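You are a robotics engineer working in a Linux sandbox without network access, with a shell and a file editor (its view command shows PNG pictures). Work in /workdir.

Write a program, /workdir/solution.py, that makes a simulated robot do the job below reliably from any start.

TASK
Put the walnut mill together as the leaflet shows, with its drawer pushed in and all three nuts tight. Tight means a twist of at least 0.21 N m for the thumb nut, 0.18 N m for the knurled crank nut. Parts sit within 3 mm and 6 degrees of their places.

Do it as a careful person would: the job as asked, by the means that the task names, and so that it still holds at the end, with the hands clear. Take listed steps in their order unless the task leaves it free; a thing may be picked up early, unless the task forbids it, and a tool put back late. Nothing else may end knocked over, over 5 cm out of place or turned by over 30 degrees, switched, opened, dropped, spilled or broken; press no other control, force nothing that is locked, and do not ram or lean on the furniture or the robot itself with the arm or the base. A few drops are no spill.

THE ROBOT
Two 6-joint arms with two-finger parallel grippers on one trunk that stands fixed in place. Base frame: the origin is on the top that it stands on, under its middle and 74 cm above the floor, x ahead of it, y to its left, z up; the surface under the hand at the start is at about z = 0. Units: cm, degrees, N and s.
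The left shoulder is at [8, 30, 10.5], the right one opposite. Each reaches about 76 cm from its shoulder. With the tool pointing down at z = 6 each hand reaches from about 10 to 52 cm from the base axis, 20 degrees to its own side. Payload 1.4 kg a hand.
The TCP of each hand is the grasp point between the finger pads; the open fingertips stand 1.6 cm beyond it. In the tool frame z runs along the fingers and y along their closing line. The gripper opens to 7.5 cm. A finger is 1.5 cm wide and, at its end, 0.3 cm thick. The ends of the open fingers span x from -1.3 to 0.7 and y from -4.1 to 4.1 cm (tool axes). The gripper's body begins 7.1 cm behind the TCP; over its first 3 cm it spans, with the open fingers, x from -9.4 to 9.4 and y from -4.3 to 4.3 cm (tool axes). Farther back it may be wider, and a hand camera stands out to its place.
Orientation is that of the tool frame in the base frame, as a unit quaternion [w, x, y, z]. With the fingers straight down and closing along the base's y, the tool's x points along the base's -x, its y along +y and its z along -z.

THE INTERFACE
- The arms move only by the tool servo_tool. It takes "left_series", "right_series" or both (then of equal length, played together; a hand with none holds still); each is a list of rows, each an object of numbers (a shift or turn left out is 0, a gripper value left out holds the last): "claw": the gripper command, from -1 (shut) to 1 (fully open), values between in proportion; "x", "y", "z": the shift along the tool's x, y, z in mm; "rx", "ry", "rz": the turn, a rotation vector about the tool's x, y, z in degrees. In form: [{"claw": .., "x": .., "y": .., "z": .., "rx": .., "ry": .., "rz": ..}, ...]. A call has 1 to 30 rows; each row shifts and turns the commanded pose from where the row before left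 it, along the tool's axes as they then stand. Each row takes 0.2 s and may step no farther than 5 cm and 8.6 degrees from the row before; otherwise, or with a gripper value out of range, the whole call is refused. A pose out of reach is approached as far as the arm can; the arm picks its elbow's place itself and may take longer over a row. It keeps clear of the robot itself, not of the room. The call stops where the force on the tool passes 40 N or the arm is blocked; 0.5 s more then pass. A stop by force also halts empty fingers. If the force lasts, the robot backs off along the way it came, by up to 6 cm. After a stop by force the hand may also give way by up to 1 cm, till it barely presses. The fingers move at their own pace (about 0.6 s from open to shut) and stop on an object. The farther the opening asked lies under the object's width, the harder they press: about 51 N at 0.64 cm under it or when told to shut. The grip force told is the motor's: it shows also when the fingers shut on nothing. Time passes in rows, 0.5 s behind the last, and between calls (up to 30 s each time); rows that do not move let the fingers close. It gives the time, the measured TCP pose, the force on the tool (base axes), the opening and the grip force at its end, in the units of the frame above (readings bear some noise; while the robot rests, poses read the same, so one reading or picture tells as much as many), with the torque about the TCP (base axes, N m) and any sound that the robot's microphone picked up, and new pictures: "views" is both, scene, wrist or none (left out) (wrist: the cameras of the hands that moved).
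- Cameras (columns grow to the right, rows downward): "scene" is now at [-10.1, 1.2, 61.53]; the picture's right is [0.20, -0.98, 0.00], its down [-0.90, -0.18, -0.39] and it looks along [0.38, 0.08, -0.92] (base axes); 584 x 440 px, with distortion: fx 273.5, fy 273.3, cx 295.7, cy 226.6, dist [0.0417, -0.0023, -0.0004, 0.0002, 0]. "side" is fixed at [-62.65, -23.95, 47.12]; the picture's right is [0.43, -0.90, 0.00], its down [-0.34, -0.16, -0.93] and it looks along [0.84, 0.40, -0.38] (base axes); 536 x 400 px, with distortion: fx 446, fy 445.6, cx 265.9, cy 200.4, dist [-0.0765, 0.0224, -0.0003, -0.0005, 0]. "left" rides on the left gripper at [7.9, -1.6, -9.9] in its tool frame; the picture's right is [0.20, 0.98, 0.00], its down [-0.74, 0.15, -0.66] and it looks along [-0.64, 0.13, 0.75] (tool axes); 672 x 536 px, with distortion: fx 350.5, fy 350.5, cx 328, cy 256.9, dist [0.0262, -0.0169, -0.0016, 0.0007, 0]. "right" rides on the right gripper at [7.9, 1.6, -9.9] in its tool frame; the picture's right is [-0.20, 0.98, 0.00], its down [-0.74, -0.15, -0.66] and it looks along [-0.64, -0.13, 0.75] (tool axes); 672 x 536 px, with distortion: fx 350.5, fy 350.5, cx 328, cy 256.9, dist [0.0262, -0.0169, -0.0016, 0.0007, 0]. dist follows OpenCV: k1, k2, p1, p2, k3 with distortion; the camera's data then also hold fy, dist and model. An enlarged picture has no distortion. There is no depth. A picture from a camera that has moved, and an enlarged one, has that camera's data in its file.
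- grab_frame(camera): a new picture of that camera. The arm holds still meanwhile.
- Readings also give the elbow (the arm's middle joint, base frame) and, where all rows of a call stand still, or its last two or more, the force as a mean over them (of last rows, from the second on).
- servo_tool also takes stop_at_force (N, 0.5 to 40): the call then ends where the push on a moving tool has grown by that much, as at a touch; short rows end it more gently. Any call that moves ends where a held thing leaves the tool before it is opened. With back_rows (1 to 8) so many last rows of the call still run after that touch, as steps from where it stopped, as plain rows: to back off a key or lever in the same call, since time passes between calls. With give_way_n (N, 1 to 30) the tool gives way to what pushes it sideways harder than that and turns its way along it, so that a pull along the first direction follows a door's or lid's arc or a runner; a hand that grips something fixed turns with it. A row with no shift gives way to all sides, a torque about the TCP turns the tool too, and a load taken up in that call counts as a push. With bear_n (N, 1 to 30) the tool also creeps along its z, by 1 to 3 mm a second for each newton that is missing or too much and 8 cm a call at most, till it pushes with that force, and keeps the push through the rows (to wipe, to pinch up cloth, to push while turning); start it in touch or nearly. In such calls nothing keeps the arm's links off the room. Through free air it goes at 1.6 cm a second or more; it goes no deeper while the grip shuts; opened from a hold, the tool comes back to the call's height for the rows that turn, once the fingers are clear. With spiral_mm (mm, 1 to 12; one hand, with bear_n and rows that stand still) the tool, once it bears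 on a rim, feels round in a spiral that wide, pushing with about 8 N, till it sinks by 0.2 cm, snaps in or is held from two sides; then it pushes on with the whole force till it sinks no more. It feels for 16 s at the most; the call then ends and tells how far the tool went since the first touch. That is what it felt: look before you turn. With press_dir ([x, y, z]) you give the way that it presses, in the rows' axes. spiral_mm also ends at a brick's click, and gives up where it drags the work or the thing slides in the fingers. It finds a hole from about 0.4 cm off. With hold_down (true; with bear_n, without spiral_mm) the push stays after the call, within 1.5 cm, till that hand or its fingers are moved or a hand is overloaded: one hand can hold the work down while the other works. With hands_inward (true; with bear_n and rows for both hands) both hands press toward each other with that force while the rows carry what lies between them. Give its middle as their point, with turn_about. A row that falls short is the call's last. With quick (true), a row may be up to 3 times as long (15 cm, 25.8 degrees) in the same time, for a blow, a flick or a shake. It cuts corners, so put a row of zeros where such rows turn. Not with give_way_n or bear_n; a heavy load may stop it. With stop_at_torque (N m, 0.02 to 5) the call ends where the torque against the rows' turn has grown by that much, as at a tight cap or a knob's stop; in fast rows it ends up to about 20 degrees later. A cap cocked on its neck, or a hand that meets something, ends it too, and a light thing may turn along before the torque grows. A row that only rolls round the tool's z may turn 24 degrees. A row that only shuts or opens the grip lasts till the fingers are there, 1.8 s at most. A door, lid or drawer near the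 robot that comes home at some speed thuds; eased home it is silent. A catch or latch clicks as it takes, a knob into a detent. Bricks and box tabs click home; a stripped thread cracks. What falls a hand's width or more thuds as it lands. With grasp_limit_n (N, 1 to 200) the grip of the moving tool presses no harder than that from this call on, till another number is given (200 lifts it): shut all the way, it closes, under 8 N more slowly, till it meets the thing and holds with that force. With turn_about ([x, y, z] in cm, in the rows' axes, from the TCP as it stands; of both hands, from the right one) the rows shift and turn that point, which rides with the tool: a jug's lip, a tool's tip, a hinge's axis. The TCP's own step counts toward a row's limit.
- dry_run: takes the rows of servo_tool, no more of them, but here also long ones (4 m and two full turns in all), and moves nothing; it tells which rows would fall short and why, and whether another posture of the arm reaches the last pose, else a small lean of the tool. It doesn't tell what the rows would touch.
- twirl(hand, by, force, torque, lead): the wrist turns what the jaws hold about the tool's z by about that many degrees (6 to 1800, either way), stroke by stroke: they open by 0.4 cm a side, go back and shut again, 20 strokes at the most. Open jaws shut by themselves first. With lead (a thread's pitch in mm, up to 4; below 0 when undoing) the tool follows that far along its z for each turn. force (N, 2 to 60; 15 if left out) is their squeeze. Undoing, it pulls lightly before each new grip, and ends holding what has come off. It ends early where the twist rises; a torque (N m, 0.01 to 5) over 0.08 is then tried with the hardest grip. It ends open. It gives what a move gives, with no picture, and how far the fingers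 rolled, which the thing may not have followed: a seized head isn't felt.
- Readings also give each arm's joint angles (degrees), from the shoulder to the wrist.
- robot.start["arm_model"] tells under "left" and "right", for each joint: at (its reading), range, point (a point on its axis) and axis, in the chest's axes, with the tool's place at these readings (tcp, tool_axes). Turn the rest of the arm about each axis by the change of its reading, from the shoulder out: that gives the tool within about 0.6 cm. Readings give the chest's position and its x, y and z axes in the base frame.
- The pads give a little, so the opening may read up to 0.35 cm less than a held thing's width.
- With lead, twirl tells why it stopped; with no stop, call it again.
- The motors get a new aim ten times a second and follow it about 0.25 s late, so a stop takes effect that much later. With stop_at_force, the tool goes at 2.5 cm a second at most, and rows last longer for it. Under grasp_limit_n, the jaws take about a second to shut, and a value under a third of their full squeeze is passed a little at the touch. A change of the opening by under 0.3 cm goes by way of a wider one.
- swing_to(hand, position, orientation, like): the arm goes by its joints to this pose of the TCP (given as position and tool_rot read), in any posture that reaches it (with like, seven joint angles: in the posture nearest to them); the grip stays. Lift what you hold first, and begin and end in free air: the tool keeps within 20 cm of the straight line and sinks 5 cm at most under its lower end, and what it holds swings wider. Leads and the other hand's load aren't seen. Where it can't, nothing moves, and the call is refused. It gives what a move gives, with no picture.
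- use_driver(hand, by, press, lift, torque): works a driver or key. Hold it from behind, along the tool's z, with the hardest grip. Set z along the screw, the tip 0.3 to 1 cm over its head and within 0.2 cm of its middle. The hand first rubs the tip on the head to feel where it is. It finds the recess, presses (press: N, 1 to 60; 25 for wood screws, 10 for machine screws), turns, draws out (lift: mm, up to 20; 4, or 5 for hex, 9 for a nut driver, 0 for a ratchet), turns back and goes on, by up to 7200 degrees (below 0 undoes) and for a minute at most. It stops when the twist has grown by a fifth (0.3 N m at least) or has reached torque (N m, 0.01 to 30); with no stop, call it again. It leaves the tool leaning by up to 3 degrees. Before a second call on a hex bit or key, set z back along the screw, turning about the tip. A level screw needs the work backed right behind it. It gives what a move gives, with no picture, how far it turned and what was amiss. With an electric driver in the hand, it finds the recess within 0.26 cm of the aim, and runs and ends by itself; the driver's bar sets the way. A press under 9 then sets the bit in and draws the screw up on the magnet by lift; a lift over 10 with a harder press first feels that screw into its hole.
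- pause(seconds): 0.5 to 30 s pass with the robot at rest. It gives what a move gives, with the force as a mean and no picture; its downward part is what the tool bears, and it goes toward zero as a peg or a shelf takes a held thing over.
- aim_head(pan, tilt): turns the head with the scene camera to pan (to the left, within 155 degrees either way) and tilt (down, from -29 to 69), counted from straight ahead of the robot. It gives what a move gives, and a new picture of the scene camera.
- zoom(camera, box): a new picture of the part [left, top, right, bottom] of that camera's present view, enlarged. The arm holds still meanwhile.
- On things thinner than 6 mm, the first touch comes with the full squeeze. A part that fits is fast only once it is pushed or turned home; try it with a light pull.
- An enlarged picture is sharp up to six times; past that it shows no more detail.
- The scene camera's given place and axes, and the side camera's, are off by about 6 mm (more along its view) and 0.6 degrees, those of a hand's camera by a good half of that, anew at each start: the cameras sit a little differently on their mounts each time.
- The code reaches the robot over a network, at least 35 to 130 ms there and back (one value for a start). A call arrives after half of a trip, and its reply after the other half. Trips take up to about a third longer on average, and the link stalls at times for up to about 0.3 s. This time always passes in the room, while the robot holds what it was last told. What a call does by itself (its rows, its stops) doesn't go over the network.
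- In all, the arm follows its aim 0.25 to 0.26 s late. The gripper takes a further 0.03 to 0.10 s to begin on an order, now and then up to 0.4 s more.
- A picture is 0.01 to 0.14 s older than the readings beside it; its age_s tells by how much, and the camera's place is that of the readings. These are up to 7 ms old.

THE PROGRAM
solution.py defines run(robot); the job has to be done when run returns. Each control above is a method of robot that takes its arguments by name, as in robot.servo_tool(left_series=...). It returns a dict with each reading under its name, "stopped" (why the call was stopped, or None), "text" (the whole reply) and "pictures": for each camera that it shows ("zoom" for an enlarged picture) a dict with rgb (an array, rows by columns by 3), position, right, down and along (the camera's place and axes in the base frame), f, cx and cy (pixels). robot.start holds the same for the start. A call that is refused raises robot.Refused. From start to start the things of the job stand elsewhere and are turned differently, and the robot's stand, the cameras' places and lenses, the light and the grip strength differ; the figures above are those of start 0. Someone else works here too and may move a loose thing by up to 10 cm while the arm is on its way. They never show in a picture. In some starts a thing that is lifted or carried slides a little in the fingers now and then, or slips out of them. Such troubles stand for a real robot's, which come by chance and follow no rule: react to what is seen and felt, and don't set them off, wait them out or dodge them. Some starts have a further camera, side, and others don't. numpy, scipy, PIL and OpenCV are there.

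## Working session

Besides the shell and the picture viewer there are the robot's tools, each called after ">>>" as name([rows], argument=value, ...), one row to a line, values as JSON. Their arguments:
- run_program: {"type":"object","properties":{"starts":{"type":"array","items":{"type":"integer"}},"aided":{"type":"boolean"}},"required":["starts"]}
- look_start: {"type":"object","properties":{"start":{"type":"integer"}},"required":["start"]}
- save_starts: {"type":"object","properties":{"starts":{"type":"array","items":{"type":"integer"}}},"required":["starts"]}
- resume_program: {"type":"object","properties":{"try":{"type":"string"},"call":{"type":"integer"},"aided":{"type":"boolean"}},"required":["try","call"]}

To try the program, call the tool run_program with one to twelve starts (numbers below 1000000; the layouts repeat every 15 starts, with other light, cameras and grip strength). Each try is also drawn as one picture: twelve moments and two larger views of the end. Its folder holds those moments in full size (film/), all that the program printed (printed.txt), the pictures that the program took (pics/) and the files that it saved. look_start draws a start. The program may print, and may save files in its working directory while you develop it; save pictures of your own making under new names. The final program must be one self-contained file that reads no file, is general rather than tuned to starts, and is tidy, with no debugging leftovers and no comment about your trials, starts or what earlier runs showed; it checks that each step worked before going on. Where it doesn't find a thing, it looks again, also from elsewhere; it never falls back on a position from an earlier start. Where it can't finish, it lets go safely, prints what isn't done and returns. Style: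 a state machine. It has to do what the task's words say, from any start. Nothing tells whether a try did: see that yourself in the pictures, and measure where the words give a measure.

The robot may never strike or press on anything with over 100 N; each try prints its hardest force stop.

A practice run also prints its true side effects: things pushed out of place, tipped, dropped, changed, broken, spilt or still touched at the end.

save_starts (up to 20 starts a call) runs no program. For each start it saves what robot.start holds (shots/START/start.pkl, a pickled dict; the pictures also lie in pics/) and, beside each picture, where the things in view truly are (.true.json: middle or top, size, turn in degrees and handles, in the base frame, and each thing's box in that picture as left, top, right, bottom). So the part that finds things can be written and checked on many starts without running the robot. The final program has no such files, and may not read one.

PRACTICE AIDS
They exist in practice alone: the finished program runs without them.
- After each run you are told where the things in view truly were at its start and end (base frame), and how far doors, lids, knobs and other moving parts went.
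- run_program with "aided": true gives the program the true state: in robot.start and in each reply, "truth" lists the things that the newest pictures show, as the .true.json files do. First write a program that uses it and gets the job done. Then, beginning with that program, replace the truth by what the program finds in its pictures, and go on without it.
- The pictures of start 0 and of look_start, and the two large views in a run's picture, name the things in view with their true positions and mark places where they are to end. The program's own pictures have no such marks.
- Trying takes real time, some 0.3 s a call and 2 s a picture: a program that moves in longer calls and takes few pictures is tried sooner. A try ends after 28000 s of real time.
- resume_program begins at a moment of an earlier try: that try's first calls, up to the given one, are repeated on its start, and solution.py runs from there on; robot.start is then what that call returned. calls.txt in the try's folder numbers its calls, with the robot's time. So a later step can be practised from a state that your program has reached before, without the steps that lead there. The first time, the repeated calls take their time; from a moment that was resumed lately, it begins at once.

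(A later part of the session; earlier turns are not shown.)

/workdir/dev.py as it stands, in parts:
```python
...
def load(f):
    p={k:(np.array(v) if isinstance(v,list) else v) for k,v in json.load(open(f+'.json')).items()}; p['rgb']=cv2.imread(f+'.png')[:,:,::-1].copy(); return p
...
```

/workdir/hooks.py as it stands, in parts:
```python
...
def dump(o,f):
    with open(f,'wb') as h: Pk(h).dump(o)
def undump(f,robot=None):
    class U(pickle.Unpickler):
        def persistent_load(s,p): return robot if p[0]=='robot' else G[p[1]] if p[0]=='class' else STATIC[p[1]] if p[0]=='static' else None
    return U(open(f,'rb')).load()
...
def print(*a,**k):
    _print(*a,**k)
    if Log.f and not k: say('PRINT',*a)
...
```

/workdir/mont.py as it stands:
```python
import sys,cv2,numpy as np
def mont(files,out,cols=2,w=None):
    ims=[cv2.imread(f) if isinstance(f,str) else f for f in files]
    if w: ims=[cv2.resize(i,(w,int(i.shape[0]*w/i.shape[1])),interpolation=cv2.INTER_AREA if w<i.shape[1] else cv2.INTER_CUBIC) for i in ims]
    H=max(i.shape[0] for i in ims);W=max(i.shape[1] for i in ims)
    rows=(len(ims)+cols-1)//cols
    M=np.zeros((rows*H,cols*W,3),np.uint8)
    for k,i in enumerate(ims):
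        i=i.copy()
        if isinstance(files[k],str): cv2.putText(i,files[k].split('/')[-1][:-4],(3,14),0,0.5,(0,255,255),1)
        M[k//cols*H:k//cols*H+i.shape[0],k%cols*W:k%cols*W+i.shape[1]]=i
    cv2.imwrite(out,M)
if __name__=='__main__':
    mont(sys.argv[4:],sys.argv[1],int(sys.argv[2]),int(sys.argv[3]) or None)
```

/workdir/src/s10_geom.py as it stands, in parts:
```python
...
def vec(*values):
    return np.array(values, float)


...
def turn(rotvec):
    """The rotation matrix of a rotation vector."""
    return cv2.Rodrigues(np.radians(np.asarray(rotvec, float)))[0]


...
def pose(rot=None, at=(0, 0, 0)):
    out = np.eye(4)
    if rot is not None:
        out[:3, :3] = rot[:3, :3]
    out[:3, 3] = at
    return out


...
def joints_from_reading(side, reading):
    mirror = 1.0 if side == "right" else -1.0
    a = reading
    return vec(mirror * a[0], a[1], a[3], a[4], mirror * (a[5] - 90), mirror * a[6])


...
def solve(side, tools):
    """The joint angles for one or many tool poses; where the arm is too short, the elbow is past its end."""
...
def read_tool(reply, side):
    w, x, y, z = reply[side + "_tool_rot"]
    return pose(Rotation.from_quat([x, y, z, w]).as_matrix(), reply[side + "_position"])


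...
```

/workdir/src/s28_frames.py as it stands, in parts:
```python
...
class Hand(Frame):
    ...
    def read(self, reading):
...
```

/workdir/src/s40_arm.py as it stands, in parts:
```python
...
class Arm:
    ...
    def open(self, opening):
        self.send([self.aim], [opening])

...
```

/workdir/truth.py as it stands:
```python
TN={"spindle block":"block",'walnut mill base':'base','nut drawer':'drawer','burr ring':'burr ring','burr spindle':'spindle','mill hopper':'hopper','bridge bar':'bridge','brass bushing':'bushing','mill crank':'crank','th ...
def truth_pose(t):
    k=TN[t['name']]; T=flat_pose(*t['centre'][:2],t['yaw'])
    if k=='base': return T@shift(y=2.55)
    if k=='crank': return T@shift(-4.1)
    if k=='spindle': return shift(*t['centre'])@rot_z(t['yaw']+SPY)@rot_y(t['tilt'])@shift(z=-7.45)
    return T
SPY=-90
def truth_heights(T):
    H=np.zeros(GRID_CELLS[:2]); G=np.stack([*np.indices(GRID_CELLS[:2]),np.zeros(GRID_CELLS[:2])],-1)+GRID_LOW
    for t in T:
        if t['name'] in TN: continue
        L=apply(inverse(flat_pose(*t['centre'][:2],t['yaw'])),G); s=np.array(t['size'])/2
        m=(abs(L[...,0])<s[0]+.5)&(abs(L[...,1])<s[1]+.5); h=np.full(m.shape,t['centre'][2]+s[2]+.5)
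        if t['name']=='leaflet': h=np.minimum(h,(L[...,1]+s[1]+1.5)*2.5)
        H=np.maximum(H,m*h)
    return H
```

```bash
cd /workdir && cat tr.sh t.sh v.py tw.py; cat dev.py | head -60; W=230 ./tr.sh 023 37 '.' | tail -75
```

```text
#!/bin/bash
# tr.sh run start pattern [from] [to]
awk -v a=${4:-0} -v b=${5:-99999} '($1+0>=a && $1+0<=b)' /workdir/runs/$(printf %03d $((10#$1)))_start$2/trace.txt | grep -E "${3:-.}" | sed -E 's/ +/ /g; s/\[ /[/g; s/ \]/]/g; s/([ [-])0\./\1./g' | cut -c1-${W:-200}
#!/bin/bash
# short trace
W=400 ./tr.sh "$@" | sed -E 's/ F \[[^]]*\] Tz [-.0-9]+//; s/pad \[[^]]*\] //; s/ cpu=[0-9]+//' | cut -c1-${W:-170}
import cv2,numpy as np,sys,glob
L='/workdir/runs/%03d_start%s/look/'%(int(sys.argv[1]),sys.argv[2])
ims=[cv2.imread(L+'%04d.jpg'%int(f)) for f in sys.argv[3:]]; w=max(i.shape[1] for i in ims)
cv2.imwrite('/tmp/m.jpg',np.vstack([np.pad(i,((0,0),(0,w-i.shape[1]),(0,0))) for i in ims]))
import sys,re,glob
for d in sorted(glob.glob('/workdir/runs/%03d_*'%int(sys.argv[1]))):
    if len(sys.argv)>2 and not d.endswith('start'+sys.argv[2]): continue
    o=d[14:]
    for l in open(d+'/trace.txt'):
        m=re.search(r'Tz (\S+)',l)
        if 'STATE screw' in l: o+='\n %s %s:'%(l.split()[0],l.split()[3]); k=0
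        elif 'press<tighten' in l: o+=' T%d'%round(100*float(m[1]))
        elif 'turn_nut<screw' in l:
            w=float(re.search(r' w (\S+)',l)[1]); k+=1
            if k==2 and w<3.2: o+=' %d'%round(100*float(m[1]))
            if w>3.2: k=0
        elif 'torque grew' in l: o+=' !'
    print(o)
import glob,pickle,json,sys
for f in sorted(glob.glob('/workdir/src/s*.py')): exec(compile(open(f).read(),f,'exec'))
from mont import mont
from scipy.spatial import cKDTree
np.set_printoptions(precision=2,suppress=True,linewidth=170)
def load(f):
    p={k:(np.array(v) if isinstance(v,list) else v) for k,v in json.load(open(f+'.json')).items()}; p['rgb']=cv2.imread(f+'.png')[:,:,::-1].copy(); return p
def campose(p):
    u,_,v=np.linalg.svd(np.array([p['right'],p['down'],p['along']]).T); return pose(u@v,p['position'])
def mkpic(p,parent=None,frame=None):
    rgb=p['rgb']
    if 'dist' in p:
        K=np.array([[p['f'],0,p['cx']],[0,p['fy'],p['cy']],[0,0,1]]);K2=K.copy();K2[1,1]=p['f']
        rgb=cv2.undistort(rgb,K,np.array(p['dist']),None,K2)
    if frame is None:
        frame=Frame(parent).put(parent,campose(p))
    P=Picture(rgb,p['f'],(p['cx'],p['cy']),frame)
    if 'dist' in p: P.masked[:6]=P.masked[-6:]=1; P.masked[:,:6]=P.masked[:,-6:]=1
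    return P
def draw(P,sights,k=1.5,txt=''):
    im=cv2.resize((255*(P.rgb[:,:,::-1]/255)**.6).astype(np.uint8),None,fx=k,fy=k,interpolation=cv2.INTER_CUBIC)
    for s in sights:
        if s.picture is not P: continue
        px=(P.project(apply(s.body.world,s.points))[0]+.5)*k-.5
        for (u,v),m in zip(np.clip(px,-9,9000),s.matched): cv2.circle(im,(int(u*8),int(v*8)),8,(0,255,0) if m else (0,0,255),-1,cv2.LINE_AA,3)
    cv2.putText(im,txt,(4,18),0,.6,(0,255,255),1,cv2.LINE_AA)
    return im
def calibrate(make,par,fits,bodies,iters=4,sig=.2,width=1.5,fixed=()):
    names=[n for n in par if n not in fixed]; p0=dict(par)
    for it in range(iters):
        keys={(b.key,) if hasattr(b,'key') else () for b in bodies}; kof=lambda b:(b.key,) if hasattr(b,'key') else ()
        SH={k:make(*k,**par) for k in keys}; ALT={k:[make(*k,**{**par,n:par[n]+.01}) for n in names] for k in keys}
        for b in bodies: b.shape=SH[kof(b)]
        H=np.eye(len(names))/sig**2; g=-np.array([par[n]-p0[n] for n in names])/sig**2
        for F in fits:
            F.look(); F.refine((2*width,width))
            A=[];y=[];W=[]
            for s in F.sights:
                px,sl,sc=s.linearise(F.loose); s.probe(px,int(4*width)+3); miss=s.match(px,np.hypot(width,.012*sc)); lk=s.likely
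                rows=np.einsum("nc,nck->nk",s.normal,sl); J=np.zeros((len(px),len(names)))
                if s.body in bodies:
                    eye=apply(inverse(s.body.world),s.picture.camera.place); sh=SH[kof(s.body)]; alt=ALT[kof(s.body)]
                    def at(shape):
                        P,T,_=shape.edges(eye)
                        d,i=cKDTree(np.c_[P,.3*T]).query(np.c_[s.points,.3*s.tangents],k=4)
                        D=P[i]-s.points[:,None]; Tm=T[i]+s.tangents[:,None]; Tm/=np.linalg.norm(Tm,axis=2,keepdims=True)+1e-9
                        D-=(D*Tm).sum(2,keepdims=True)*Tm
                        D=D[np.arange(len(D)),np.linalg.norm(D,axis=2).argmin(1)]
                        ok=np.linalg.norm(D,axis=1)<.03
                        return ((s.picture.project(apply(s.body.world,s.points+D))[0]-px)*s.normal).sum(1),ok
                    b0,ok0=at(sh)
                    for k,a in enumerate(alt):
                        b1,ok=at(a); J[:,k]=(b1-b0)/.01*ok*ok0
                A.append(np.c_[J,rows]);y.append(miss);W.append(lk/(lk+.2)/(2*np.hypot(.6,.02*sc))**2)
            if not A: continue
            A=np.vstack(A);y=np.concatenate(y);W=np.concatenate(W);n=len(names)
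            N=A.T@(A*W[:,None]);b=A.T@(W*y); N[n:,n:]+=np.eye(len(N)-n); b[n:]-=F.state
            K=N[:n,n:]@np.linalg.inv(N[n:,n:]); H+=N[:n,:n]-K@N[n:,:n]; g+=b[:n]-K@b[n:]
        d=np.linalg.solve(H,g)
        for n,v in zip(names,d): par[n]+=v
885 STATE search crank nut t=216 cpu=40 
891 CHART [25. 45.] [-5. 60.]
891 STATE choose crank nut t=225 cpu=40 
891 STATE fetch crank nut t=230 cpu=45 crank nut left cost 1.8 final True w 2.54 pad [-. -. 1.1] q [-49. -8. 143. 13. 25. 34.] -> [-38. 8. 81. 53. -10. -13.]
892 move<travel l 29 pad [22.3 5.92 6.71] lag [.59 -.05 .] w 5.1 F [-.7 1.7 -.4] Tz .0 
895 LOOK True 1 crank n=0.77 base=0.71 .8/0.7/0.7 dhand [.02 .1 .05] dlocal [.04 . . . . 2.87] 
896 move<reach l 6 pad [21.75 4.24 3.15] lag [.07 -.22 .39] w 5.1 F [.2 1.1 2.] Tz -.05 
898 LOOK True 4 crank n=0.68 .7/0.7 dhand [.05 -.02 .] dlocal [-.01 -.01 . . . -.08] 
899 move<reach l 3 pad [21.6 3.75 1.06] lag [-.09 -.08 -.03] w 5.1 F [.3 .8 .6] Tz -.02 
900 move<settle l 1 pad [21.7 3.83 .98] lag [.02 .01 -.11] w 5.1 F [-1.8 1.7 -1.2] Tz .01 
901 shut<grasp l 2 pad [21.65 3.82 .99] lag [-.04 -.01 .01] w 2.42 F [-1.4 1.4 -.4] Tz -.03 
902 move<fetch l 6 pad [21.45 3.98 5.48] lag [-.2 .17 -.51] w 2.42 F [-.7 1.2 -3.4] Tz .02 off [-19.27 -1.48 -15.47] rot [.47 -.04 -66.12]
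904 LOOK True 4 crank n=0.66 .7/0.6 dhand [-.03 -.02 -.02] dlocal [.06 -.02 .01 -.45 -.49 .03] 
904 STATE insert crank nut t=250 cpu=47 
905 move<travel l 26 pad [40.68 5.57 25.42] lag [-.13 .11 .48] w 2.42 F [-1.3 1.5 -2.6] Tz -.02 off [-.12 .09 4.48] rot [.23 -.44 .15]
906 move<travel r 24 pad [35.3 -12.82 32.26] lag [-.2 -.25 .05] w 7.49 F [-1.1 -.2 -2.] Tz -.04 
907 LOOK True 1 base=0.75 .8 dhand [.03 .09 -.01] dlocal [-. .03 . -. . -.45] 
911 LOOK True 10 crank n=0.00 .0/0.0/0.0/0.0 dhand [.02 -.05 -.05] dlocal [. -.02 .01 .12 -.02 .08] 
912 move<pass_gate l 5 pad [41.01 5.61 22.98] lag [.17 .08 -.35] w 2.42 F [1.4 -1.4 1.] Tz .08 off [.18 .12 2.07] rot [.88 .4 .17]
913 move<pass_gate l 1 pad [40.95 5.52 22.75] lag [.12 . -.02] w 2.42 F [1.2 -1.9 1.5] Tz .02 off [.14 .02 1.83] rot [.19 -.01 -.08]
916 LOOK True 13 crank n=0.00 .0/0.0/0.0 dhand [-.03 -.06 -.06] dlocal [-.02 .01 . -.04 .04 -.03] 
917 move<settle l 4 pad [40.77 5.59 23.22] lag [-.11 .02 .36] w 2.42 F [.6 .2 .3] Tz -.1 off [-.02 .06 2.21] rot [-.15 -1.07 -8.37]
918 move<settle l 1 pad [40.79 5.52 22.78] lag [-.04 -.05 -.16] w 2.42 F [-3.7 5.8 -5.4] Tz -.05 off [-.02 -.02 1.77] rot [-.09 .03 -1.71]
919 move<settle l 1 pad [40.86 5.53 23.05] lag [.04 -.01 .2] w 2.42 F [-.9 2.2 -1.5] Tz -.04 off [.05 -.01 2.04] rot [-.46 .12 -.36]
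920 move<settle l 1 pad [40.91 5.56 23.1] lag [.06 .02 .2] w 2.42 F [-.2 .3 -.6] Tz -.07 off [.1 .02 2.09] rot [-.24 -.24 -.07]
921 move<settle l 1 pad [40.73 5.54 22.54] lag [-.12 -.02 -.37] w 2.42 F [-2.9 3.6 -5.1] Tz -.02 off [-.09 .01 1.53] rot [.55 .57 -.23]
922 press<pass_gate l 4 pad [40.92 5.48 21.74] lag [.08 -.08 -.22] w 2.42 F [1.4 -.7 .6] Tz .02 off [.1 -.04 .73] rot [.69 .3 .29]
923 press<lower l 4 pad [40.79 5.56 21.58] lag [-.04 .02 .52] w 2.42 F [1.6 -2.8 4.5] Tz -.01 off [-.01 .02 .57] rot [-.31 -.73 .19]
924 relax<let_go l 4 pad [40.81 5.49 21.64] lag [.02 -.07 .05] w 5.12 F [-.2 1.6 -1.4] Tz -.04 
925 move<let_go l 7 pad [43.92 -.33 29.2] lag [5. -5.07 2.11] w 5.12 F [-.5 .7 -.4] Tz .02 
926 move<let_go l 3 pad [43.92 -.33 29.21] lag [5. -5.07 2.12] w 5.12 F [.4 1. .1] Tz .02 
930 LOOK True 4 crank n=0.74 base=0.54 .8/0.7/0.6/0.8 dhand [.08 .07 -.07] dlocal [-.02 .02 -.05 .36 .7 .07] 
930 STATE choose crank nut t=313 cpu=59 
930 STATE screw crank nut t=314 cpu=60 
931 move<travel r 24 pad [34.97 -32.11 23.86] lag [.16 .34 .26] w 7.49 F [1.3 .1 1.6] Tz .01 
933 move<travel l 31 pad [41.23 17.45 23.7] lag [-.05 -.15 -.05] w 4.63 F [1.7 -.4 -.7] Tz .05 
936 LOOK True 4 crank=0.76 .7/0.7/0.8 dhand [.09 -.09 .06] dlocal [.06 -.02 -.03 1.66 -.52 -5.46] 
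937 move<reach l 6 pad [43.94 14.63 21.31] lag [-.24 .11 -.03] w 4.63 F [-2. .9 -.2] Tz -.08 
939 LOOK True 1 crank=0.77 base=0.80 .7/0.8 dhand [.03 .09 -.02] dlocal [-.02 .01 .01 -.8 .36 -.4] 
940 move<reach l 3 pad [44.82 13.4 20.22] lag [-.06 .17 -.02] w 4.63 F [-1.9 1.2 .2] Tz -.02 
941 move<settle l 1 pad [44.88 13.23 20.19] lag [. -.03 -.05] w 4.63 F [-.6 .5 .7] Tz .01 
942 shut<grasp l 2 pad [44.93 13.18 20.19] lag [.05 -.05 -.] w 2.39 F [-.5 .3 .5] Tz -.03 
943 move<hold_crank l 6 pad [44.84 12.59 22.06] lag [.11 -.11 -.12] w 2.39 F [-.3 1.6 -4.6] Tz -.07 off [.03 -.12 -.8] rot [2.88 1.16 158.23]
944 move<settle l 1 pad [44.89 12.74 22.16] lag [.13 .06 .01] w 2.39 F [-1. -1.6 3.1] Tz .1 off [.15 .03 -.81] rot [1.85 .38 158.5]
945 move<settle l 1 pad [44.8 12.61 22.15] lag [.02 -.1 -.01] w 2.39 F [1.4 .7 .3] Tz -.04 off [.06 -.1 -.83] rot [1.6 .31 158.43]
946 move<settle l 1 pad [44.8 12.6 22.15] lag [.04 -.09 -.01] w 2.39 F [1.3 1.3 .3] Tz -.02 off [.06 -.11 -.83] rot [1.6 .31 158.43]
947 move<settle l 1 pad [44.67 12.69 22.17] lag [-.09 .01 .01] w 2.39 F [2.6 -.2 1.] Tz -.02 off [-.06 -.03 -.81] rot [1.6 .32 158.57]
949 LOOK True 1 crank=0.84 base=0.80 .8/0.8 dhand [.03 . -.05] dlocal [-. -.02 .02 -.61 .04 -.3] 
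950 move<travel r 20 pad [40.03 2.31 27.02] lag [-.31 -.31 -.06] w 4.11 F [1.5 .4 2.3] Tz -.1 
953 LOOK True 4 crank n=0.68 .7/0.7/0.6 dhand [-.15 .03 .01] dlocal [.13 -.07 .05 .21 .21 .05] 
954 move<reach r 6 pad [40.49 4.74 23.38] lag [-.08 .2 -.02] w 4.11 F [1. -.2 .8] Tz -.02 
956 LOOK True 1 crank n=0.71 base=0.78 .8/0.7 dhand [.04 -.06 .07] dlocal [.01 -.03 -.01 .04 .03 .01] 
957 move<reach r 3 pad [40.48 5.47 21.88] lag [-.13 .07 .06] w 4.11 F [. .3 .4] Tz .04 
958 move<settle r 1 pad [40.59 5.39 21.79] lag [-.01 -.02 -.03] w 4.11 F [-8.3 -6. -6.3] Tz -.01 
959 turn_nut<screw r 4 pad [40.92 5.96 23.05] lag [.27 .49 1.12] w .0 F [1. -.4 1.9] Tz .0 
959 PRINT screw: the fingers missed the crank nut
959 STATE recover crank nut t=383 cpu=65 
960 relax<let_go l 4 pad [44.68 12.7 22.26] lag [-.01 .01 .12] w 3.87 F [.6 -.4 -.3] Tz -.02 
961 move<let_go l 7 pad [41.85 16.23 26.06] lag [-.03 .05 -.2] w 3.87 F [.6 -.3 -.5] Tz .04 
962 relax<let_go r 4 pad [41.01 6.16 23.15] lag [.11 .2 .07] w 1.51 F [-1.8 -1.5 -1.8] Tz .06 
963 move<let_go r 7 pad [42.15 3.49 27.15] lag [1.06 .39 -1.33] w 1.51 F [4.5 2.5 3.2] Tz -.05 
964 move<let_go r 3 pad [42.15 3.54 27.45] lag [1.07 .44 -1.06] w 1.51 F [2. 2.6 2.6] Tz -.03 
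964 STATE survey crank nut t=397 cpu=65 
965 move<travel l 18 pad [31.95 41.93 35.57] lag [-.04 -.16 .1] w 3.87 F [-.4 1.3 -1.] Tz -.03 
966 move<travel r 24 pad [34.71 -32.69 21.77] lag [-.26 -.12 -1.69] w 1.51 F [-1.7 .2 -4.3] Tz .07 
967 move<travel r 3 pad [34.85 -32.74 22.13] lag [-.1 -.16 -1.35] w 1.51 F [-3.3 -.3 -4.3] Tz -.01 
977 STATE search crank nut t=413 cpu=68 
983 CHART [25. 45.] [-5. 60.]
983 STATE choose crank nut t=421 cpu=68 
983 STATE screw crank nut t=421 cpu=69 
984 move<travel l 22 pad [43.63 16.49 27.27] lag [-.11 .26 .26] w 4.58 F [-.5 .3 -.3] Tz .02 
987 LOOK True 4 crank=0.71 .7/0.7/0.7 dhand [-.01 .09 .01] dlocal [.04 -. .23 -.65 15.29 1.74] 
987 PRINT screw: the crank has been turned
987 STATE recover crank nut t=428 cpu=70 
987 PRINT until 9 428
```

```bash
cd /workdir && cat > /tmp/a.py <<'E'
import pickle,numpy as np
np.set_printoptions(precision=2,suppress=True,linewidth=200)
L=pickle.load(open('runs/023_start37/log.pkl','rb'))
for n,name,k,r in L:
    if n in (922,923,924,925,926,927,958,959):
        print(n,name,{a:b for a,b in k.items() if 'series' not in a})
        for a,b in k.items():
            if 'series' in a:
                for row in b: print('   ',{x:round(y,1) for x,y in row.items()})
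        s='left' if n<950 else 'right'
        print(r[s+'_position'],r[s+'_joint angles'],r['stopped'],r['clock'])
E
python3 /tmp/a.py; cat src/s10_geom.py | sed -n 150,246p
```

```text
922 servo_tool {}
    {'x': 0.8, 'y': -0.1, 'z': 1.2, 'rx': 0.1, 'ry': -0.1, 'rz': -0.2}
    {'x': 0.8, 'y': -0.1, 'z': 1.2, 'rx': 0.1, 'ry': -0.1, 'rz': -0.2}
    {'x': 0.8, 'y': -0.1, 'z': 1.2, 'rx': 0.1, 'ry': -0.1, 'rz': -0.2}
    {'x': 0.8, 'y': -0.0, 'z': 1.2, 'rx': 0.1, 'ry': -0.1, 'rz': -0.2}
[40.44, 5.52, 22.8] [44.5, 25.9, 0.0, 51.7, 82.8, 125.7, 58.2] None 1349.3
923 servo_tool {}
    {'x': 1.4, 'y': -0.1, 'z': 1.4, 'rx': 0.0, 'ry': 0.0, 'rz': -0.0}
    {'x': 1.5, 'y': 0.0, 'z': 1.7, 'rx': 0.0, 'ry': -0.0, 'rz': -0.0}
    {'x': 1.5, 'y': 0.0, 'z': 1.7, 'rx': 0.0, 'ry': -0.0, 'rz': -0.0}
    {'x': 1.5, 'y': 0.0, 'z': 1.7, 'rx': 0.0, 'ry': -0.0, 'rz': -0.0}
[40.29, 5.61, 22.64] [44.6, 23.2, 0.0, 56.7, 79.2, 125.7, 58.3] None 1350.7
924 servo_tool {}
    {'x': -1.0, 'y': 0.1, 'z': -1.4, 'rx': 0.1, 'ry': -0.2, 'rz': -0.2}
    {'x': -1.0, 'y': 0.1, 'z': -1.4, 'rx': 0.1, 'ry': -0.2, 'rz': -0.2}
    {'x': -1.0, 'y': 0.1, 'z': -1.4, 'rx': 0.1, 'ry': -0.2, 'rz': -0.2}
    {'x': 0.0, 'y': -0.0, 'z': 0.0, 'rx': -0.0, 'ry': 0.0, 'rz': 0.0, 'claw': 0.4}
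[40.31, 5.54, 22.69] [44.7, 23.3, 0.0, 56.4, 79.3, 126.1, 58.8] None 1352.3
925 servo_tool {}
    {'x': -3.5, 'y': -0.1, 'z': -9.3, 'rx': -0.0, 'ry': 0.0, 'rz': 0.0}
    {'x': -4.4, 'y': -0.1, 'z': -11.6, 'rx': -0.0, 'ry': 0.0, 'rz': 0.0}
    {'x': -10.2, 'y': -11.1, 'z': -10.9, 'rx': 2.1, 'ry': -1.2, 'rz': -1.8}
    {'x': -16.6, 'y': -23.2, 'z': -10.7, 'rx': 4.4, 'ry': -2.5, 'rz': -3.8}
    {'x': -15.0, 'y': -24.3, 'z': -5.9, 'rx': 4.5, 'ry': -2.5, 'rz': -3.9}
    {'x': 1.3, 'y': -9.1, 'z': 5.1, 'rx': 0.9, 'ry': -0.4, 'rz': -0.8}
    {'x': -0.2, 'y': -0.2, 'z': -0.9, 'rx': 0.1, 'ry': -0.0, 'rz': -0.1}
[43.22, -0.06, 30.23] [47.4, 37.2, 0.0, 19.9, 86.2, 127.4, 61.5] None 1354.2
926 servo_tool {}
    {'x': 0.0, 'y': 0.0, 'z': -0.0, 'rx': 0.0, 'ry': 0.0, 'rz': 0.0}
    {'x': 0.0, 'y': -0.0, 'z': -0.0, 'rx': -0.0, 'ry': 0.0, 'rz': -0.0}
    {'x': 0.0, 'y': -0.0, 'z': -0.0, 'rx': -0.0, 'ry': 0.0, 'rz': -0.0}
[43.22, -0.06, 30.24] [47.4, 37.2, 0.0, 19.9, 86.2, 127.4, 61.5] None 1355.4
927 zoom {'camera': 'scene', 'box': [221, 91, 319, 164]}
def aligning(a, b):
    """The least rotation that takes the direction a to b."""
    return turn(unit(np.cross(a, b)) * angle_between(a, b))


def turned_about(rot, point):
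    return pose(rot, point - rot[:3, :3] @ point)


DOWN = pose(np.diag([-1.0, 1.0, -1.0]))


def tool_pose(at, azimuth, lean=0.0):
    """The tool at a point, its fingers leaning from straight down toward an azimuth."""
    return pose(rot_z(azimuth) @ rot_y(-lean) @ DOWN, at)


# ----------------------------------------------------------------------------
# Kinematics. Joints: swivel, shoulder, elbow, pitch, yaw, roll, counted alike for both arms.
# ----------------------------------------------------------------------------

ROOT = {"left": vec(6, 30, 10.5), "right": vec(6, -30, 10.5)}
SHOULDER_OUT, UPPER_ARM, FOREARM, FOREARM_RISE = 2.0, 26.4, 24.5, 6.0
WRIST, HAND, HAND_OFFSET = 7.4, 16.63, 4.4
JOINT_LOW = {"left": vec(-173, -88, 16, -88, -88, -118), "right": vec(-148, -88, 16, -88, -88, -118)}
JOINT_HIGH = {"left": vec(148, 118, 175, 88, 88, 118), "right": vec(173, 118, 175, 88, 88, 118)}


def joints_from_reading(side, reading):
    mirror = 1.0 if side == "right" else -1.0
    a = reading
    return vec(mirror * a[0], a[1], a[3], a[4], mirror * (a[5] - 90), mirror * a[6])


def links(side, q):
    """For one or many postures, the frames of swivel, upper arm, forearm, wrist, hand root, hand and tool."""
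    q = np.moveaxis(np.asarray(q, float), -1, 0)
    swivel = shift(*ROOT[side]) @ rot_z(q[0])
    upper = swivel @ moved(rot_y(q[1]), (SHOULDER_OUT, 0, 0))
    fore = upper @ moved(rot_y(q[2] - 90), (0, 0, UPPER_ARM))
    wrist = fore @ moved(rot_y(q[3] - 90), (FOREARM, 0, FOREARM_RISE))
    root = wrist @ moved(rot_x(-q[4]), (0, 0, -WRIST))
    hand = root @ rot_z(-q[5])
    tool = hand @ pose(DOWN, (-HAND_OFFSET, 0, -HAND))
    return swivel, upper, fore, wrist, root, hand, tool


def forward(side, q):
    return links(side, q)[-1]


def solve(side, tools):
    """The joint angles for one or many tool poses; where the arm is too short, the elbow is past its end."""
    tools = np.asarray(tools, float)
    x, z = tools[..., :3, 0], tools[..., :3, 2]
    w = tools[..., :3, 3] - HAND_OFFSET * x - HAND * z - ROOT[side]
    swivel = np.arctan2(w[..., 1], w[..., 0])
    c, s = np.cos(swivel), np.sin(swivel)
    z_out, z_side = z[..., 0] * c + z[..., 1] * s, z[..., 1] * c - z[..., 0] * s
    x_out, x_side = x[..., 0] * c + x[..., 1] * s, x[..., 1] * c - x[..., 0] * s
    lean = np.arctan2(z_out, -z[..., 2])
    yaw = -np.arcsin(np.clip(z_side, -1, 1))
    x_ahead = x_out * np.cos(lean) + x[..., 2] * np.sin(lean)
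    x_up = x[..., 2] * np.cos(lean) - x_out * np.sin(lean)
    roll = np.arctan2(x_side * np.cos(yaw) - x_up * np.sin(yaw), -x_ahead)
    out = np.hypot(w[..., 0], w[..., 1]) - WRIST * np.sin(lean) - SHOULDER_OUT
    up = w[..., 2] + WRIST * np.cos(lean)
    fore = math.hypot(FOREARM, FOREARM_RISE)
    bend = np.arccos(np.clip((out ** 2 + up ** 2 - UPPER_ARM ** 2 - fore ** 2) / (2 * UPPER_ARM * fore), -1, 1))
    shoulder = np.arctan2(out, up) - np.arctan2(fore * np.sin(bend), UPPER_ARM + fore * np.cos(bend))
    elbow = bend + math.atan2(FOREARM_RISE, FOREARM)
    pitch = math.pi - lean - shoulder - elbow
    return np.degrees(np.stack([swivel, shoulder, elbow, pitch, yaw, roll], -1))


def joint_room(side, q):
    """How many degrees the joints keep from their ends (negative: out of reach)."""
    return np.minimum(q - JOINT_LOW[side], JOINT_HIGH[side] - q).min(-1)


def read_tool(reply, side):
    w, x, y, z = reply[side + "_tool_rot"]
    return pose(Rotation.from_quat([x, y, z, w]).as_matrix(), reply[side + "_position"])


def row_between(a, b):
    """The servo row that takes the commanded pose a to b."""
    step = inverse(a) @ b
    return dict(zip(("x", "y", "z", "rx", "ry", "rz"), map(float, (*step[:3, 3] * 10, *rotvec_of(step)))))


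def jacobian(side, q):
    """The tool's shift (cm) and turn (degrees), in base axes, for a degree of each joint."""
    *frames, tool = links(side, q)
    axes = np.array([sign * f[:3, k] for f, k, sign in zip(frames, (2, 1, 1, 1, 0, 2), (1, 1, 1, 1, -1, -1))])
    arms = tool[:3, 3] - np.array([f[:3, 3] for f in frames])
    return np.vstack([np.radians(np.cross(axes, arms)).T, axes.T])Traceback (most recent call last):
  File "/tmp/a.py", line 11, in <module>
    print(r[s+'_position'],r[s+'_joint angles'],r['stopped'],r['clock'])
          ~^^^^^^^^^^^^^^^
KeyError: 'left_position'
```

```bash
cd /workdir && sed -i 's/(922,923,924,925,926,927,958,959)/(954,957,958,959,962)/' /tmp/a.py && python3 /tmp/a.py; python3 v.py 023 37 953 956
```

```text
954 servo_tool {}
    {'x': 2.0, 'y': -2.5, 'z': 8.9, 'rx': -0.0, 'ry': 0.2, 'rz': -0.4}
    {'x': 2.0, 'y': -2.5, 'z': 8.9, 'rx': -0.0, 'ry': 0.2, 'rz': -0.4}
    {'x': 4.3, 'y': -0.9, 'z': 11.1, 'rx': 0.0, 'ry': 0.0, 'rz': -0.0}
    {'x': 2.6, 'y': -0.5, 'z': 6.7, 'rx': 0.0, 'ry': 0.0, 'rz': -0.0}
    {'x': 1.3, 'y': -0.3, 'z': 3.3, 'rx': 0.0, 'ry': 0.0, 'rz': -0.0}
    {'x': 0.4, 'y': -0.1, 'z': 1.1, 'rx': 0.0, 'ry': 0.0, 'rz': -0.0}
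[41.0, 3.34, 22.44] [33.9, 25.9, 0.0, 59.0, 58.2, 53.3, -31.0] None 1393.9
957 servo_tool {}
    {'x': 3.8, 'y': -0.6, 'z': 7.9, 'rx': 0.0, 'ry': 0.1, 'rz': 0.1}
    {'x': 3.8, 'y': -0.6, 'z': 8.0, 'rx': 0.0, 'ry': 0.1, 'rz': 0.1}
    {'x': -0.0, 'y': 0.0, 'z': -0.0, 'rx': 0.0, 'ry': 0.0, 'rz': -0.0}
[40.98, 4.12, 20.88] [34.8, 25.7, 0.0, 63.2, 53.8, 53.8, -30.2] None 1395.9
958 servo_tool {}
    {'x': 0.5, 'y': -1.1, 'z': -0.1, 'rx': 0.1, 'ry': 0.1, 'rz': 0.2}
[41.07, 4.04, 20.81] [34.7, 26.0, 0.0, 62.6, 54.4, 53.9, -30.0] None 1396.7
959 servo_tool {'quick': True, 'grasp_limit_n': 30}
    {'x': -2.3, 'y': -0.6, 'z': -1.1, 'rx': -6.3, 'ry': 0.4, 'rz': -4.5}
    {'x': -1.3, 'y': 0.7, 'z': -2.4, 'rx': -6.2, 'ry': 0.2, 'rz': -4.5}
    {'x': 0.0, 'y': -0.0, 'z': 0.0, 'rx': -0.0, 'ry': -0.0, 'rz': -0.0}
    {'x': 0.0, 'y': -0.0, 'z': 0.0, 'rx': -0.0, 'ry': -0.0, 'rz': -0.0, 'claw': -1.0}
[41.37, 4.47, 22.4] [32.6, 39.8, 0.0, 36.3, 76.5, 42.8, -48.5] None 1399.4
962 servo_tool {}
    {'x': -3.8, 'y': -0.5, 'z': -1.2, 'rx': 0.4, 'ry': -0.7, 'rz': -0.7}
    {'x': -3.8, 'y': -0.6, 'z': -1.2, 'rx': 0.4, 'ry': -0.7, 'rz': -0.7}
    {'x': -3.9, 'y': -0.6, 'z': -1.1, 'rx': 0.4, 'ry': -0.7, 'rz': -0.7}
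    {'x': -0.0, 'y': 0.0, 'z': 0.0, 'rx': 0.0, 'ry': -0.0, 'rz': 0.0, 'claw': -0.6}
[41.48, 4.67, 22.46] [32.7, 38.8, 0.0, 38.3, 74.3, 42.7, -48.3] None 1404.5
```

View /tmp/m.jpg

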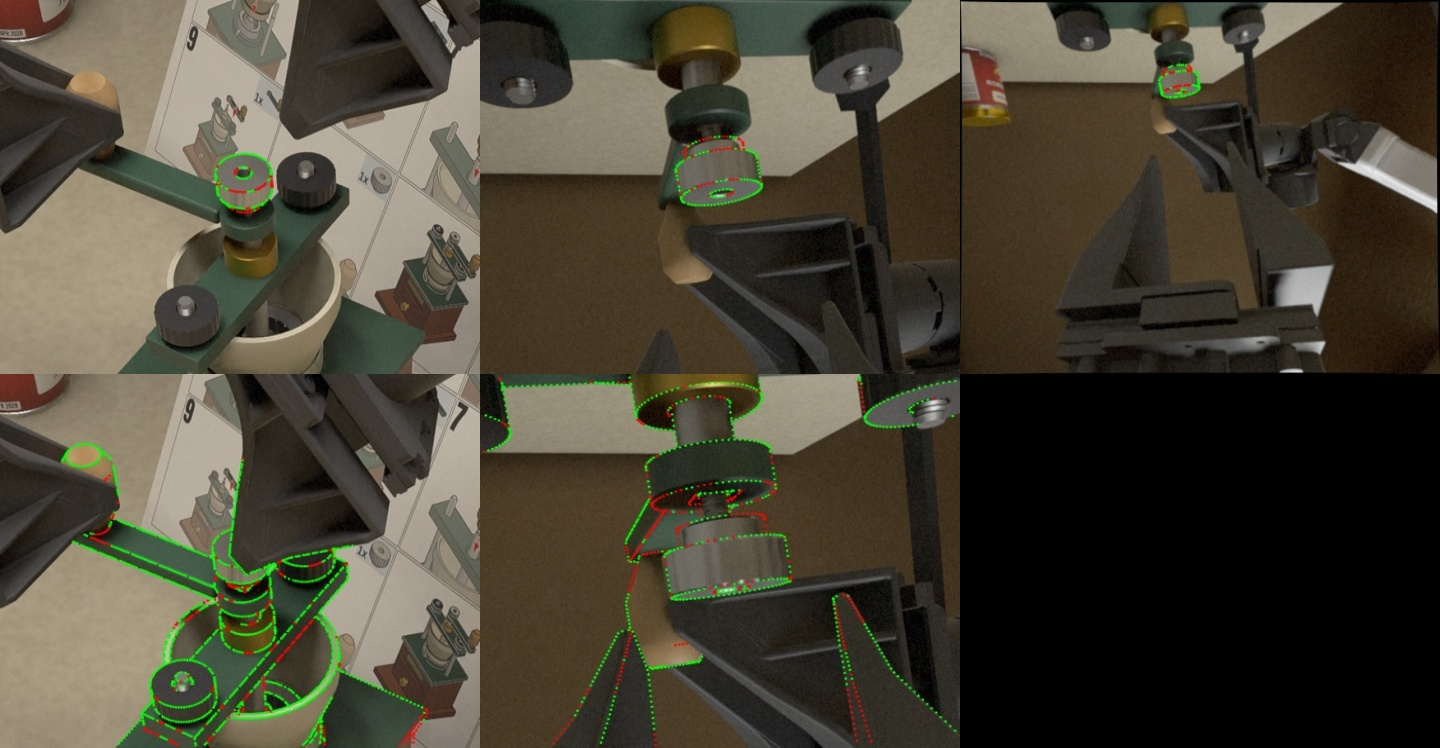

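```bash
cd /workdir; sed -n 60,120p dev.py | cut -c1-220; ls exp keep
```

```text
        for n,v in zip(names,d): par[n]+=v
    sd=np.sqrt(np.diag(np.linalg.inv(H)))
    print(', '.join(f'{n}={par[n]:.3f}({s*1000:.0f})' for n,s in zip(names,sd)))
    return par
exec(open('/workdir/plot.py').read())

class FakeRobot:
    def __init__(s,start): s.start=start
def draw_balls(im,P,c,r,k=1,col=(0,255,255)):
    px,d=P.project(c)
    for p,dd,rr in zip(px,d,r):
        if dd>rr+1 and abs(p).max()<5000: cv2.circle(im,(int(p[0]*k),int(p[1]*k)),int(k*rr*P.focal/dd),col,1,cv2.LINE_AA)
exec(open('/workdir/truth.py').read())
def truth_of(n):
    n%=15; T=[]
    def add(L):
        for t in L:
            if not any(t['name']==u['name'] and norm(np.subtract(t['centre'],u['centre']))<1 for u in T): T.append(t)
    for f in glob.glob(f'/workdir/runs/00[39]_start{n}/log.pkl'):
        for _,_,r,_ in pickle.load(open(f,'rb')): add(r.get('truth') or [])
    for g in glob.glob(f'/workdir/shots/{n}/pics/*.true.json'):
        j=json.load(open(g)); add(j if isinstance(j,list) else j.get('things',j))
    return T
exec(compile(open('/workdir/hooks.py').read(),'/workdir/hooks.py','exec'))
TT=json.load(open('/workdir/keep/truths.json'))
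def world_of(n):
    s=Job(FakeRobot(pickle.load(open(f'/workdir/shots/{n}/start.pkl','rb'))))
    for t in TT[n]:
        if t['name'] in TN:
            p=next(p for p in s.parts if p.kind.name==TN[t['name']] and not p.found); p.put(s.table,truth_pose(t)); p.found=True
    s.room.set_clutter(truth_heights(TT[n])); s.room.rest={'left':vec(20,-35,100,55,0,0),'right':vec(-20,-35,100,55,0,0)}
    return s
def why(s,p,place,moves,top=6):
    tools,widths,poor=p.kind.grasps; at=((place@p.kind.turns)[:,None]@tools).reshape(-1,4,4); w=np.tile(widths,len(p.kind.turns))
    for a in s.arms.values():
        st=[(m@at,w,0) for m in moves]+[(moved(moves[0]@at,b*way_out(moves[0]@at)),np.minimum(w+1.4,7.5),.2*b) for b in (0,1.5,3.5,6)]
        Q=[solve(a.side,t) for t,_,_ in st]; J=np.array([joint_room(a.side,q) for q in Q]); ok=np.flatnonzero(J.min(0)>-5)
        if not len(ok): print(a.side,'out of reach',J.min(0).max()); continue
        C=np.array([s.room.clearance(a,q[ok],o[ok],[p])-wn for q,(t,o,wn) in zip(Q,st)]); S=np.array([strain(a.side,q[ok]) for q in Q]).max(0)
        sc=np.minimum(C.min((0,2)),(J.min(0)[ok]-5)/10)
        for k in np.argsort(-sc)[:top]:
            t=at[ok[k]]; print(a.side,'pad',apply(inverse(place)@t,PAD).round(1),'lean %.0f az %.0f'%(angle_between(t[:3,2],-UP),bearing(t[:3,1])-90),'q',Q[0][ok[k]].round(),'jr %.0f@%d'%(J[:,ok[k]].min(),J[:,ok[k]].argm
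def upto(s,n):
    for s.done,step in enumerate(STEPS[:n]):
        p=[p for p in s.loose_parts if p.kind.name==step.name][-1]; p.put(s.mill,s.part(step.holder).world@step.seat)
    s.done=n
def pano(n):
    S=pickle.load(open(f'/workdir/runs/009_start{n}/shots.pkl','rb'))
    r,W=[(r,p) for t,c,r,p in S if t=='whole'][0]; tiles=[p for t,c,r,p in S if t=='tile']
    s=Job(FakeRobot(pickle.load(open(f'/workdir/shots/{n}/start.pkl','rb')))); s.head.local=camera_pose(W)
    for a in s.arms.values(): a.note(r)
    P=s.scene.develop(W); k=3; big=cv2.resize(P.rgb,None,fx=k,fy=k,interpolation=cv2.INTER_CUBIC); ref=big.copy(); f=P.focal*k; c=(P.centre+.5)*k-.5
    for p in tiles:
        z=f/p['f']; M=np.array([[z,0,c[0]-z*p['cx']],[0,z,c[1]-z*p['cy']]])
        w=cv2.warpAffine(p['rgb'],M,big.shape[1::-1],flags=cv2.INTER_CUBIC,borderMode=cv2.BORDER_REPLICATE); m=cv2.warpAffine(np.ones(p['rgb'].shape[:2],np.uint8),M,big.shape[1::-1],flags=0)>0
        big[m]=np.clip(w[m]*np.median(ref[m]/(w[m]+.1),axis=0),0,255)
    return s,Picture(big,f,c,s.scene)
PANOS=(0,1,2,3,4,5,6,7,8,10,13,14)
def put_truth(s,n):
    for t in TT[n%15]:
        if t['name'] in TN:
exp:
e1.py
e2.py
e3.py
e4.py
e5.py
e6.py
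logw.py
mv.py
x1.py
x2.py
x3.py

keep:
armerr.pkl
c1.py
c2.py
c3.py
c4.py
c5.py
c6.py
feas.py
plans.py
truths.json
```

```bash
cd /workdir && cat plot.py | head -30; cat > /tmp/b.py <<'E'
exec(open('dev.py').read())
D=[]
for st in (30,31,33,37):
    L=pickle.load(open(f'runs/022_start{st}/log.pkl','rb'))
    who={}
    for l in open(f'runs/022_start{st}/trace.txt'):
        w=l.split()
        if len(w)>3 and '<' in w[1]: who[int(w[0])]=(w[1],' off ' in l)
    s,_=undump(f'runs/022_start{st}/ck/0000_prepare.pkl')
    told={k:a.told for k,a in s.arms.items()}
    for n,name,k,r in L:
        if name!='servo_tool': continue
        side='left' if 'left_series' in k else 'right'
        path=[solve(side,told[side])]
        for row in k[side+'_series']:
            told[side]=told[side]@pose(turn(vec(row['rx'],row['ry'],row['rz'])),vec(row['x'],row['y'],row['z'])/10)
            path.append(solve(side,told[side]))
        rd=read_tool(r,side); stop=bool(r['stopped'] or 'short' in r['text'])
        D.append(dict(st=st,n=n,side=side,path=np.array(path),q=solve(side,rd),qj=joints_from_reading(side,r[side+'_joint angles']),stop=stop,who=who.get(n,('?',0)),told=told[side],rd=rd,clock=r['clock'],F=r[side+'_ft_force'],T=r[side+'_torque'],quick=k.get('quick',False)))
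        if stop: told[side]=rd
pickle.dump(D,open('/tmp/D.pkl','wb'))
for d in D:
    if d['st']==37 and d['side']=='right' and d['n']<420: print(d['n'],d['who'][0][:14],'H' if d['who'][1] else ' ','S' if d['stop'] else ' ',(d['path'][-1]-d['q']).round(1),'mv',(d['path'][-1]-d['path'][max(-5,-len(d['path']))]).round(1),d['q'].round())
E
python3 /tmp/b.py | sed -E 's/ +/ /g' | head -90
```

```text
def plot(series,w=620,h=300,title='',xs=None,lim=None):
    im=np.full((h,w,3),255,np.uint8); A=np.array(series,float)
    if A.ndim==1: A=A[:,None]
    lo,hi=lim or (np.nanmin(A),np.nanmax(A)); hi=max(hi,lo+1e-6)
    xs=np.arange(len(A)) if xs is None else np.array(xs,float)
    X=lambda x:int(45+(x-xs.min())/max(np.ptp(xs),1e-9)*(w-55)); Y=lambda y:int(h-18-(y-lo)/(hi-lo)*(h-40))
    def ticks(a,b):
        s=10**math.floor(math.log10((b-a)/3+1e-12)); s*= 5 if (b-a)/s>18 else 2 if (b-a)/s>8 else 1
        return np.arange(math.ceil(a/s),math.floor(b/s)+1)*s
    for t in ticks(lo,hi): cv2.line(im,(45,Y(t)),(w,Y(t)),(150,)*3 if abs(t)<1e-9 else (225,)*3); cv2.putText(im,'%g'%round(t,4),(2,Y(t)+4),0,.38,(0,0,0))
    for t in ticks(xs.min(),xs.max()): cv2.line(im,(X(t),20),(X(t),h-18),(225,)*3); cv2.putText(im,'%g'%round(t,4),(X(t)-8,h-4),0,.38,(0,0,0))
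    C=[(0,0,220),(0,160,0),(220,0,0),(200,0,200),(0,150,230),(0,0,0),(200,200,0)]
    for k in range(A.shape[1]):
        P=[(X(x),Y(np.clip(y,lo,hi))) for x,y in zip(xs,A[:,k]) if np.isfinite(y)]
        cv2.polylines(im,[np.array(P)],False,C[k%7],1,cv2.LINE_AA)
        for p in P: cv2.circle(im,p,1,C[k%7],-1)
    cv2.putText(im,title,(50,14),0,.45,(0,0,0)); return im
6 open<calibrate [-0. -0.1 0.1 -0.1 0. -0. ] mv [ 0. 0. -0. 0. -0. 0.] [ 0. 5. 98. 78. -0. 1.]
8 open<calibrate [-0. -0.1 0.1 -0.1 0. -0. ] mv [ 0. 0. 0. 0. -0. 0.] [ 0. 5. 98. 78. -0. 1.]
10 move<prepare [-0.1 -0.5 0.4 -0.3 -0.1 -0.2] mv [ 0. -3.2 -1.9 -0.8 0. -0.1] [ 0. -25. 80. 70. 0. 0.]
47 move<travel [-0.1 0.1 0.3 -0.2 -0.2 0.1] mv [-1.4 1.2 5.4 -2.7 -0. -0. ] [ -5. -21. 100. 60. 0. -0.]
82 move<travel [-0.1 0. 0.2 -0.3 -0.5 -0.1] mv [ 3.5 2.4 -1.4 -0.3 -1.3 0.6] [ 35. 6. 84. 56. -14. 7.]
103 move<travel [ 0. -0.1 -0.1 0.5 0.2 0.2] mv [-3.4 -1.8 1. 0.8 1.4 -0.4] [ -5. -14. 95. 64. 1. 3.]
138 move<travel [-0.1 0. -0.2 0. -0.3 -0.5] mv [ 2.3 1.1 -0.2 0.2 -4.3 -5.2] [ 21. -1. 93. 67. -48. -56.]
161 move<travel [-0.4 -0.1 0. -0.1 0.1 0.3] mv [-2.3 -1.2 0.3 -0.2 4.4 5.2] [ -4. -14. 96. 64. 2. 2.]
182 move<travel [-0.1 0.5 -0.5 -0.2 -0.3 0.2] mv [ 3.7 1.3 -1.5 -0.5 -0.8 1.6] [42. 2. 78. 57. -8. 22.]
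210 move<travel [ 0. -0.5 0.4 0.2 0.3 0. ] mv [-3.5 -1.4 1.6 0.5 0.9 -1.4] [ -3. -13. 96. 63. 2. 4.]
227 move<travel [ 0.1 0.3 -0.3 -0.1 0. 0.3] mv [ 4. 1.6 -2.8 0.7 -0.9 1.7] [37. 3. 69. 70. -7. 20.]
255 move<travel [-0. -0.3 0.6 -0.4 0.1 0.3] mv [-2.5 -0.1 3.7 -1.1 0.9 -0.1] [ 7. 3. 113. 56. 5. 18.]
259 move<reach [-0. 0.2 0.3 -0.5 0.3 0.2] mv [-0.2 2.3 3.2 -5.5 -0. -0.2] [ 7. 6. 119. 47. 7. 19.]
262 move<reach [-0. 0.5 0.3 -0.7 0.3 0.2] mv [ 0.1 2.5 1.6 -4.2 0.3 0.1] [ 7. 9. 120. 43. 7. 20.]
263 move<settle [ 0. 0.5 0.2 -0.6 0.5 0.3] mv [-0. 0.2 -0. -0.2 0. -0. ] [ 7. 9. 120. 42. 7. 19.]
264 shut<grasp [-0.2 0.7 0. -0.1 0.4 -0. ] mv [-0. -0. 0. 0. -0. -0.] [ 7. 9. 121. 42. 7. 20.]
265 move<fetch H [-0.1 -0.8 -0.3 -0.2 0.4 0.3] mv [ 0.1 -1.7 -4. 5.5 0. 0.1] [ 7. 6. 113. 53. 7. 20.]
268 move<travel H [-0. -0.4 -0.3 0.3 0.3 0. ] mv [ 2.7 -1.1 0.6 2.8 2.3 13.1] [ 21. 1. 116. 66. 18. 83.]
271 move<set_down H [-0.2 -0.1 0.2 -0.5 -0.4 -0.3] mv [-0.3 1.4 4.5 -6.1 -0.7 -0.7] [ 20. 2. 123. 58. 18. 82.]
274 move<set_down H [-0. -0.1 0.1 -0.2 -0.3 0.1] mv [-0.3 1.6 2.3 -4.1 -0.6 -0.5] [ 20. 4. 125. 54. 17. 81.]
275 press<set_down H [ 0.1 0.6 0.3 -0.9 -0.2 0.6] mv [ 0.2 0.5 0.6 -0.9 0.1 0.4] [ 20. 4. 126. 53. 17. 81.]
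276 relax<let_go [ 0.2 -0.1 0.2 -0.2 -0.2 0.2] mv [-0.2 -0.7 -0.2 0.7 -0.1 -0.5] [ 20. 4. 125. 53. 17. 81.]
277 move<let_go [ 0.3 -0.5 -0.1 0.4 -0.1 0.6] mv [ 0.7 -1.5 -4.3 6. 0. 0.7] [ 21. -0. 116. 67. 17. 83.]
280 move<travel [-0. -0.4 -0.4 0.2 -0.1 -0.2] mv [-1.3 -0.9 -1.1 -0.2 -0.6 -4.7] [ -2. -14. 97. 64. 4. 5.]
297 move<travel [ 0.2 -0.1 0.6 -0.7 -0.2 0.8] mv [ 1.7 1.1 0.4 -1.7 -5.1 3.6] [ 13. -4. 100. 48. -43. 37.]
337 move<travel [ 0.2 -0.3 -0.6 0.7 0.5 0.2] mv [-1.5 -1.1 -0.3 1.8 5.2 -3.3] [ -1. -14. 98. 63. 4. 6.]
351 move<travel [ 0. -0.2 0.3 -0.6 -0.2 0.3] mv [ 2.3 1.4 -1. -1.2 -5.6 1.1] [ 17. -3. 89. 54. -41. 15.]
401 move<travel [ 0.1 -0.4 0.1 0.2 0.5 0.1] mv [-2.3 -1.5 1. 1.4 5.6 -1.1] [ -2. -14. 98. 63. 4. 5.]
416 move<travel [ 0. 0.3 -0.3 -0.2 -0.4 -0.2] mv [ 2.9 2.6 -2.5 -0. -4.5 -3.3] [ 21. 6. 78. 62. -32. -21.]
```

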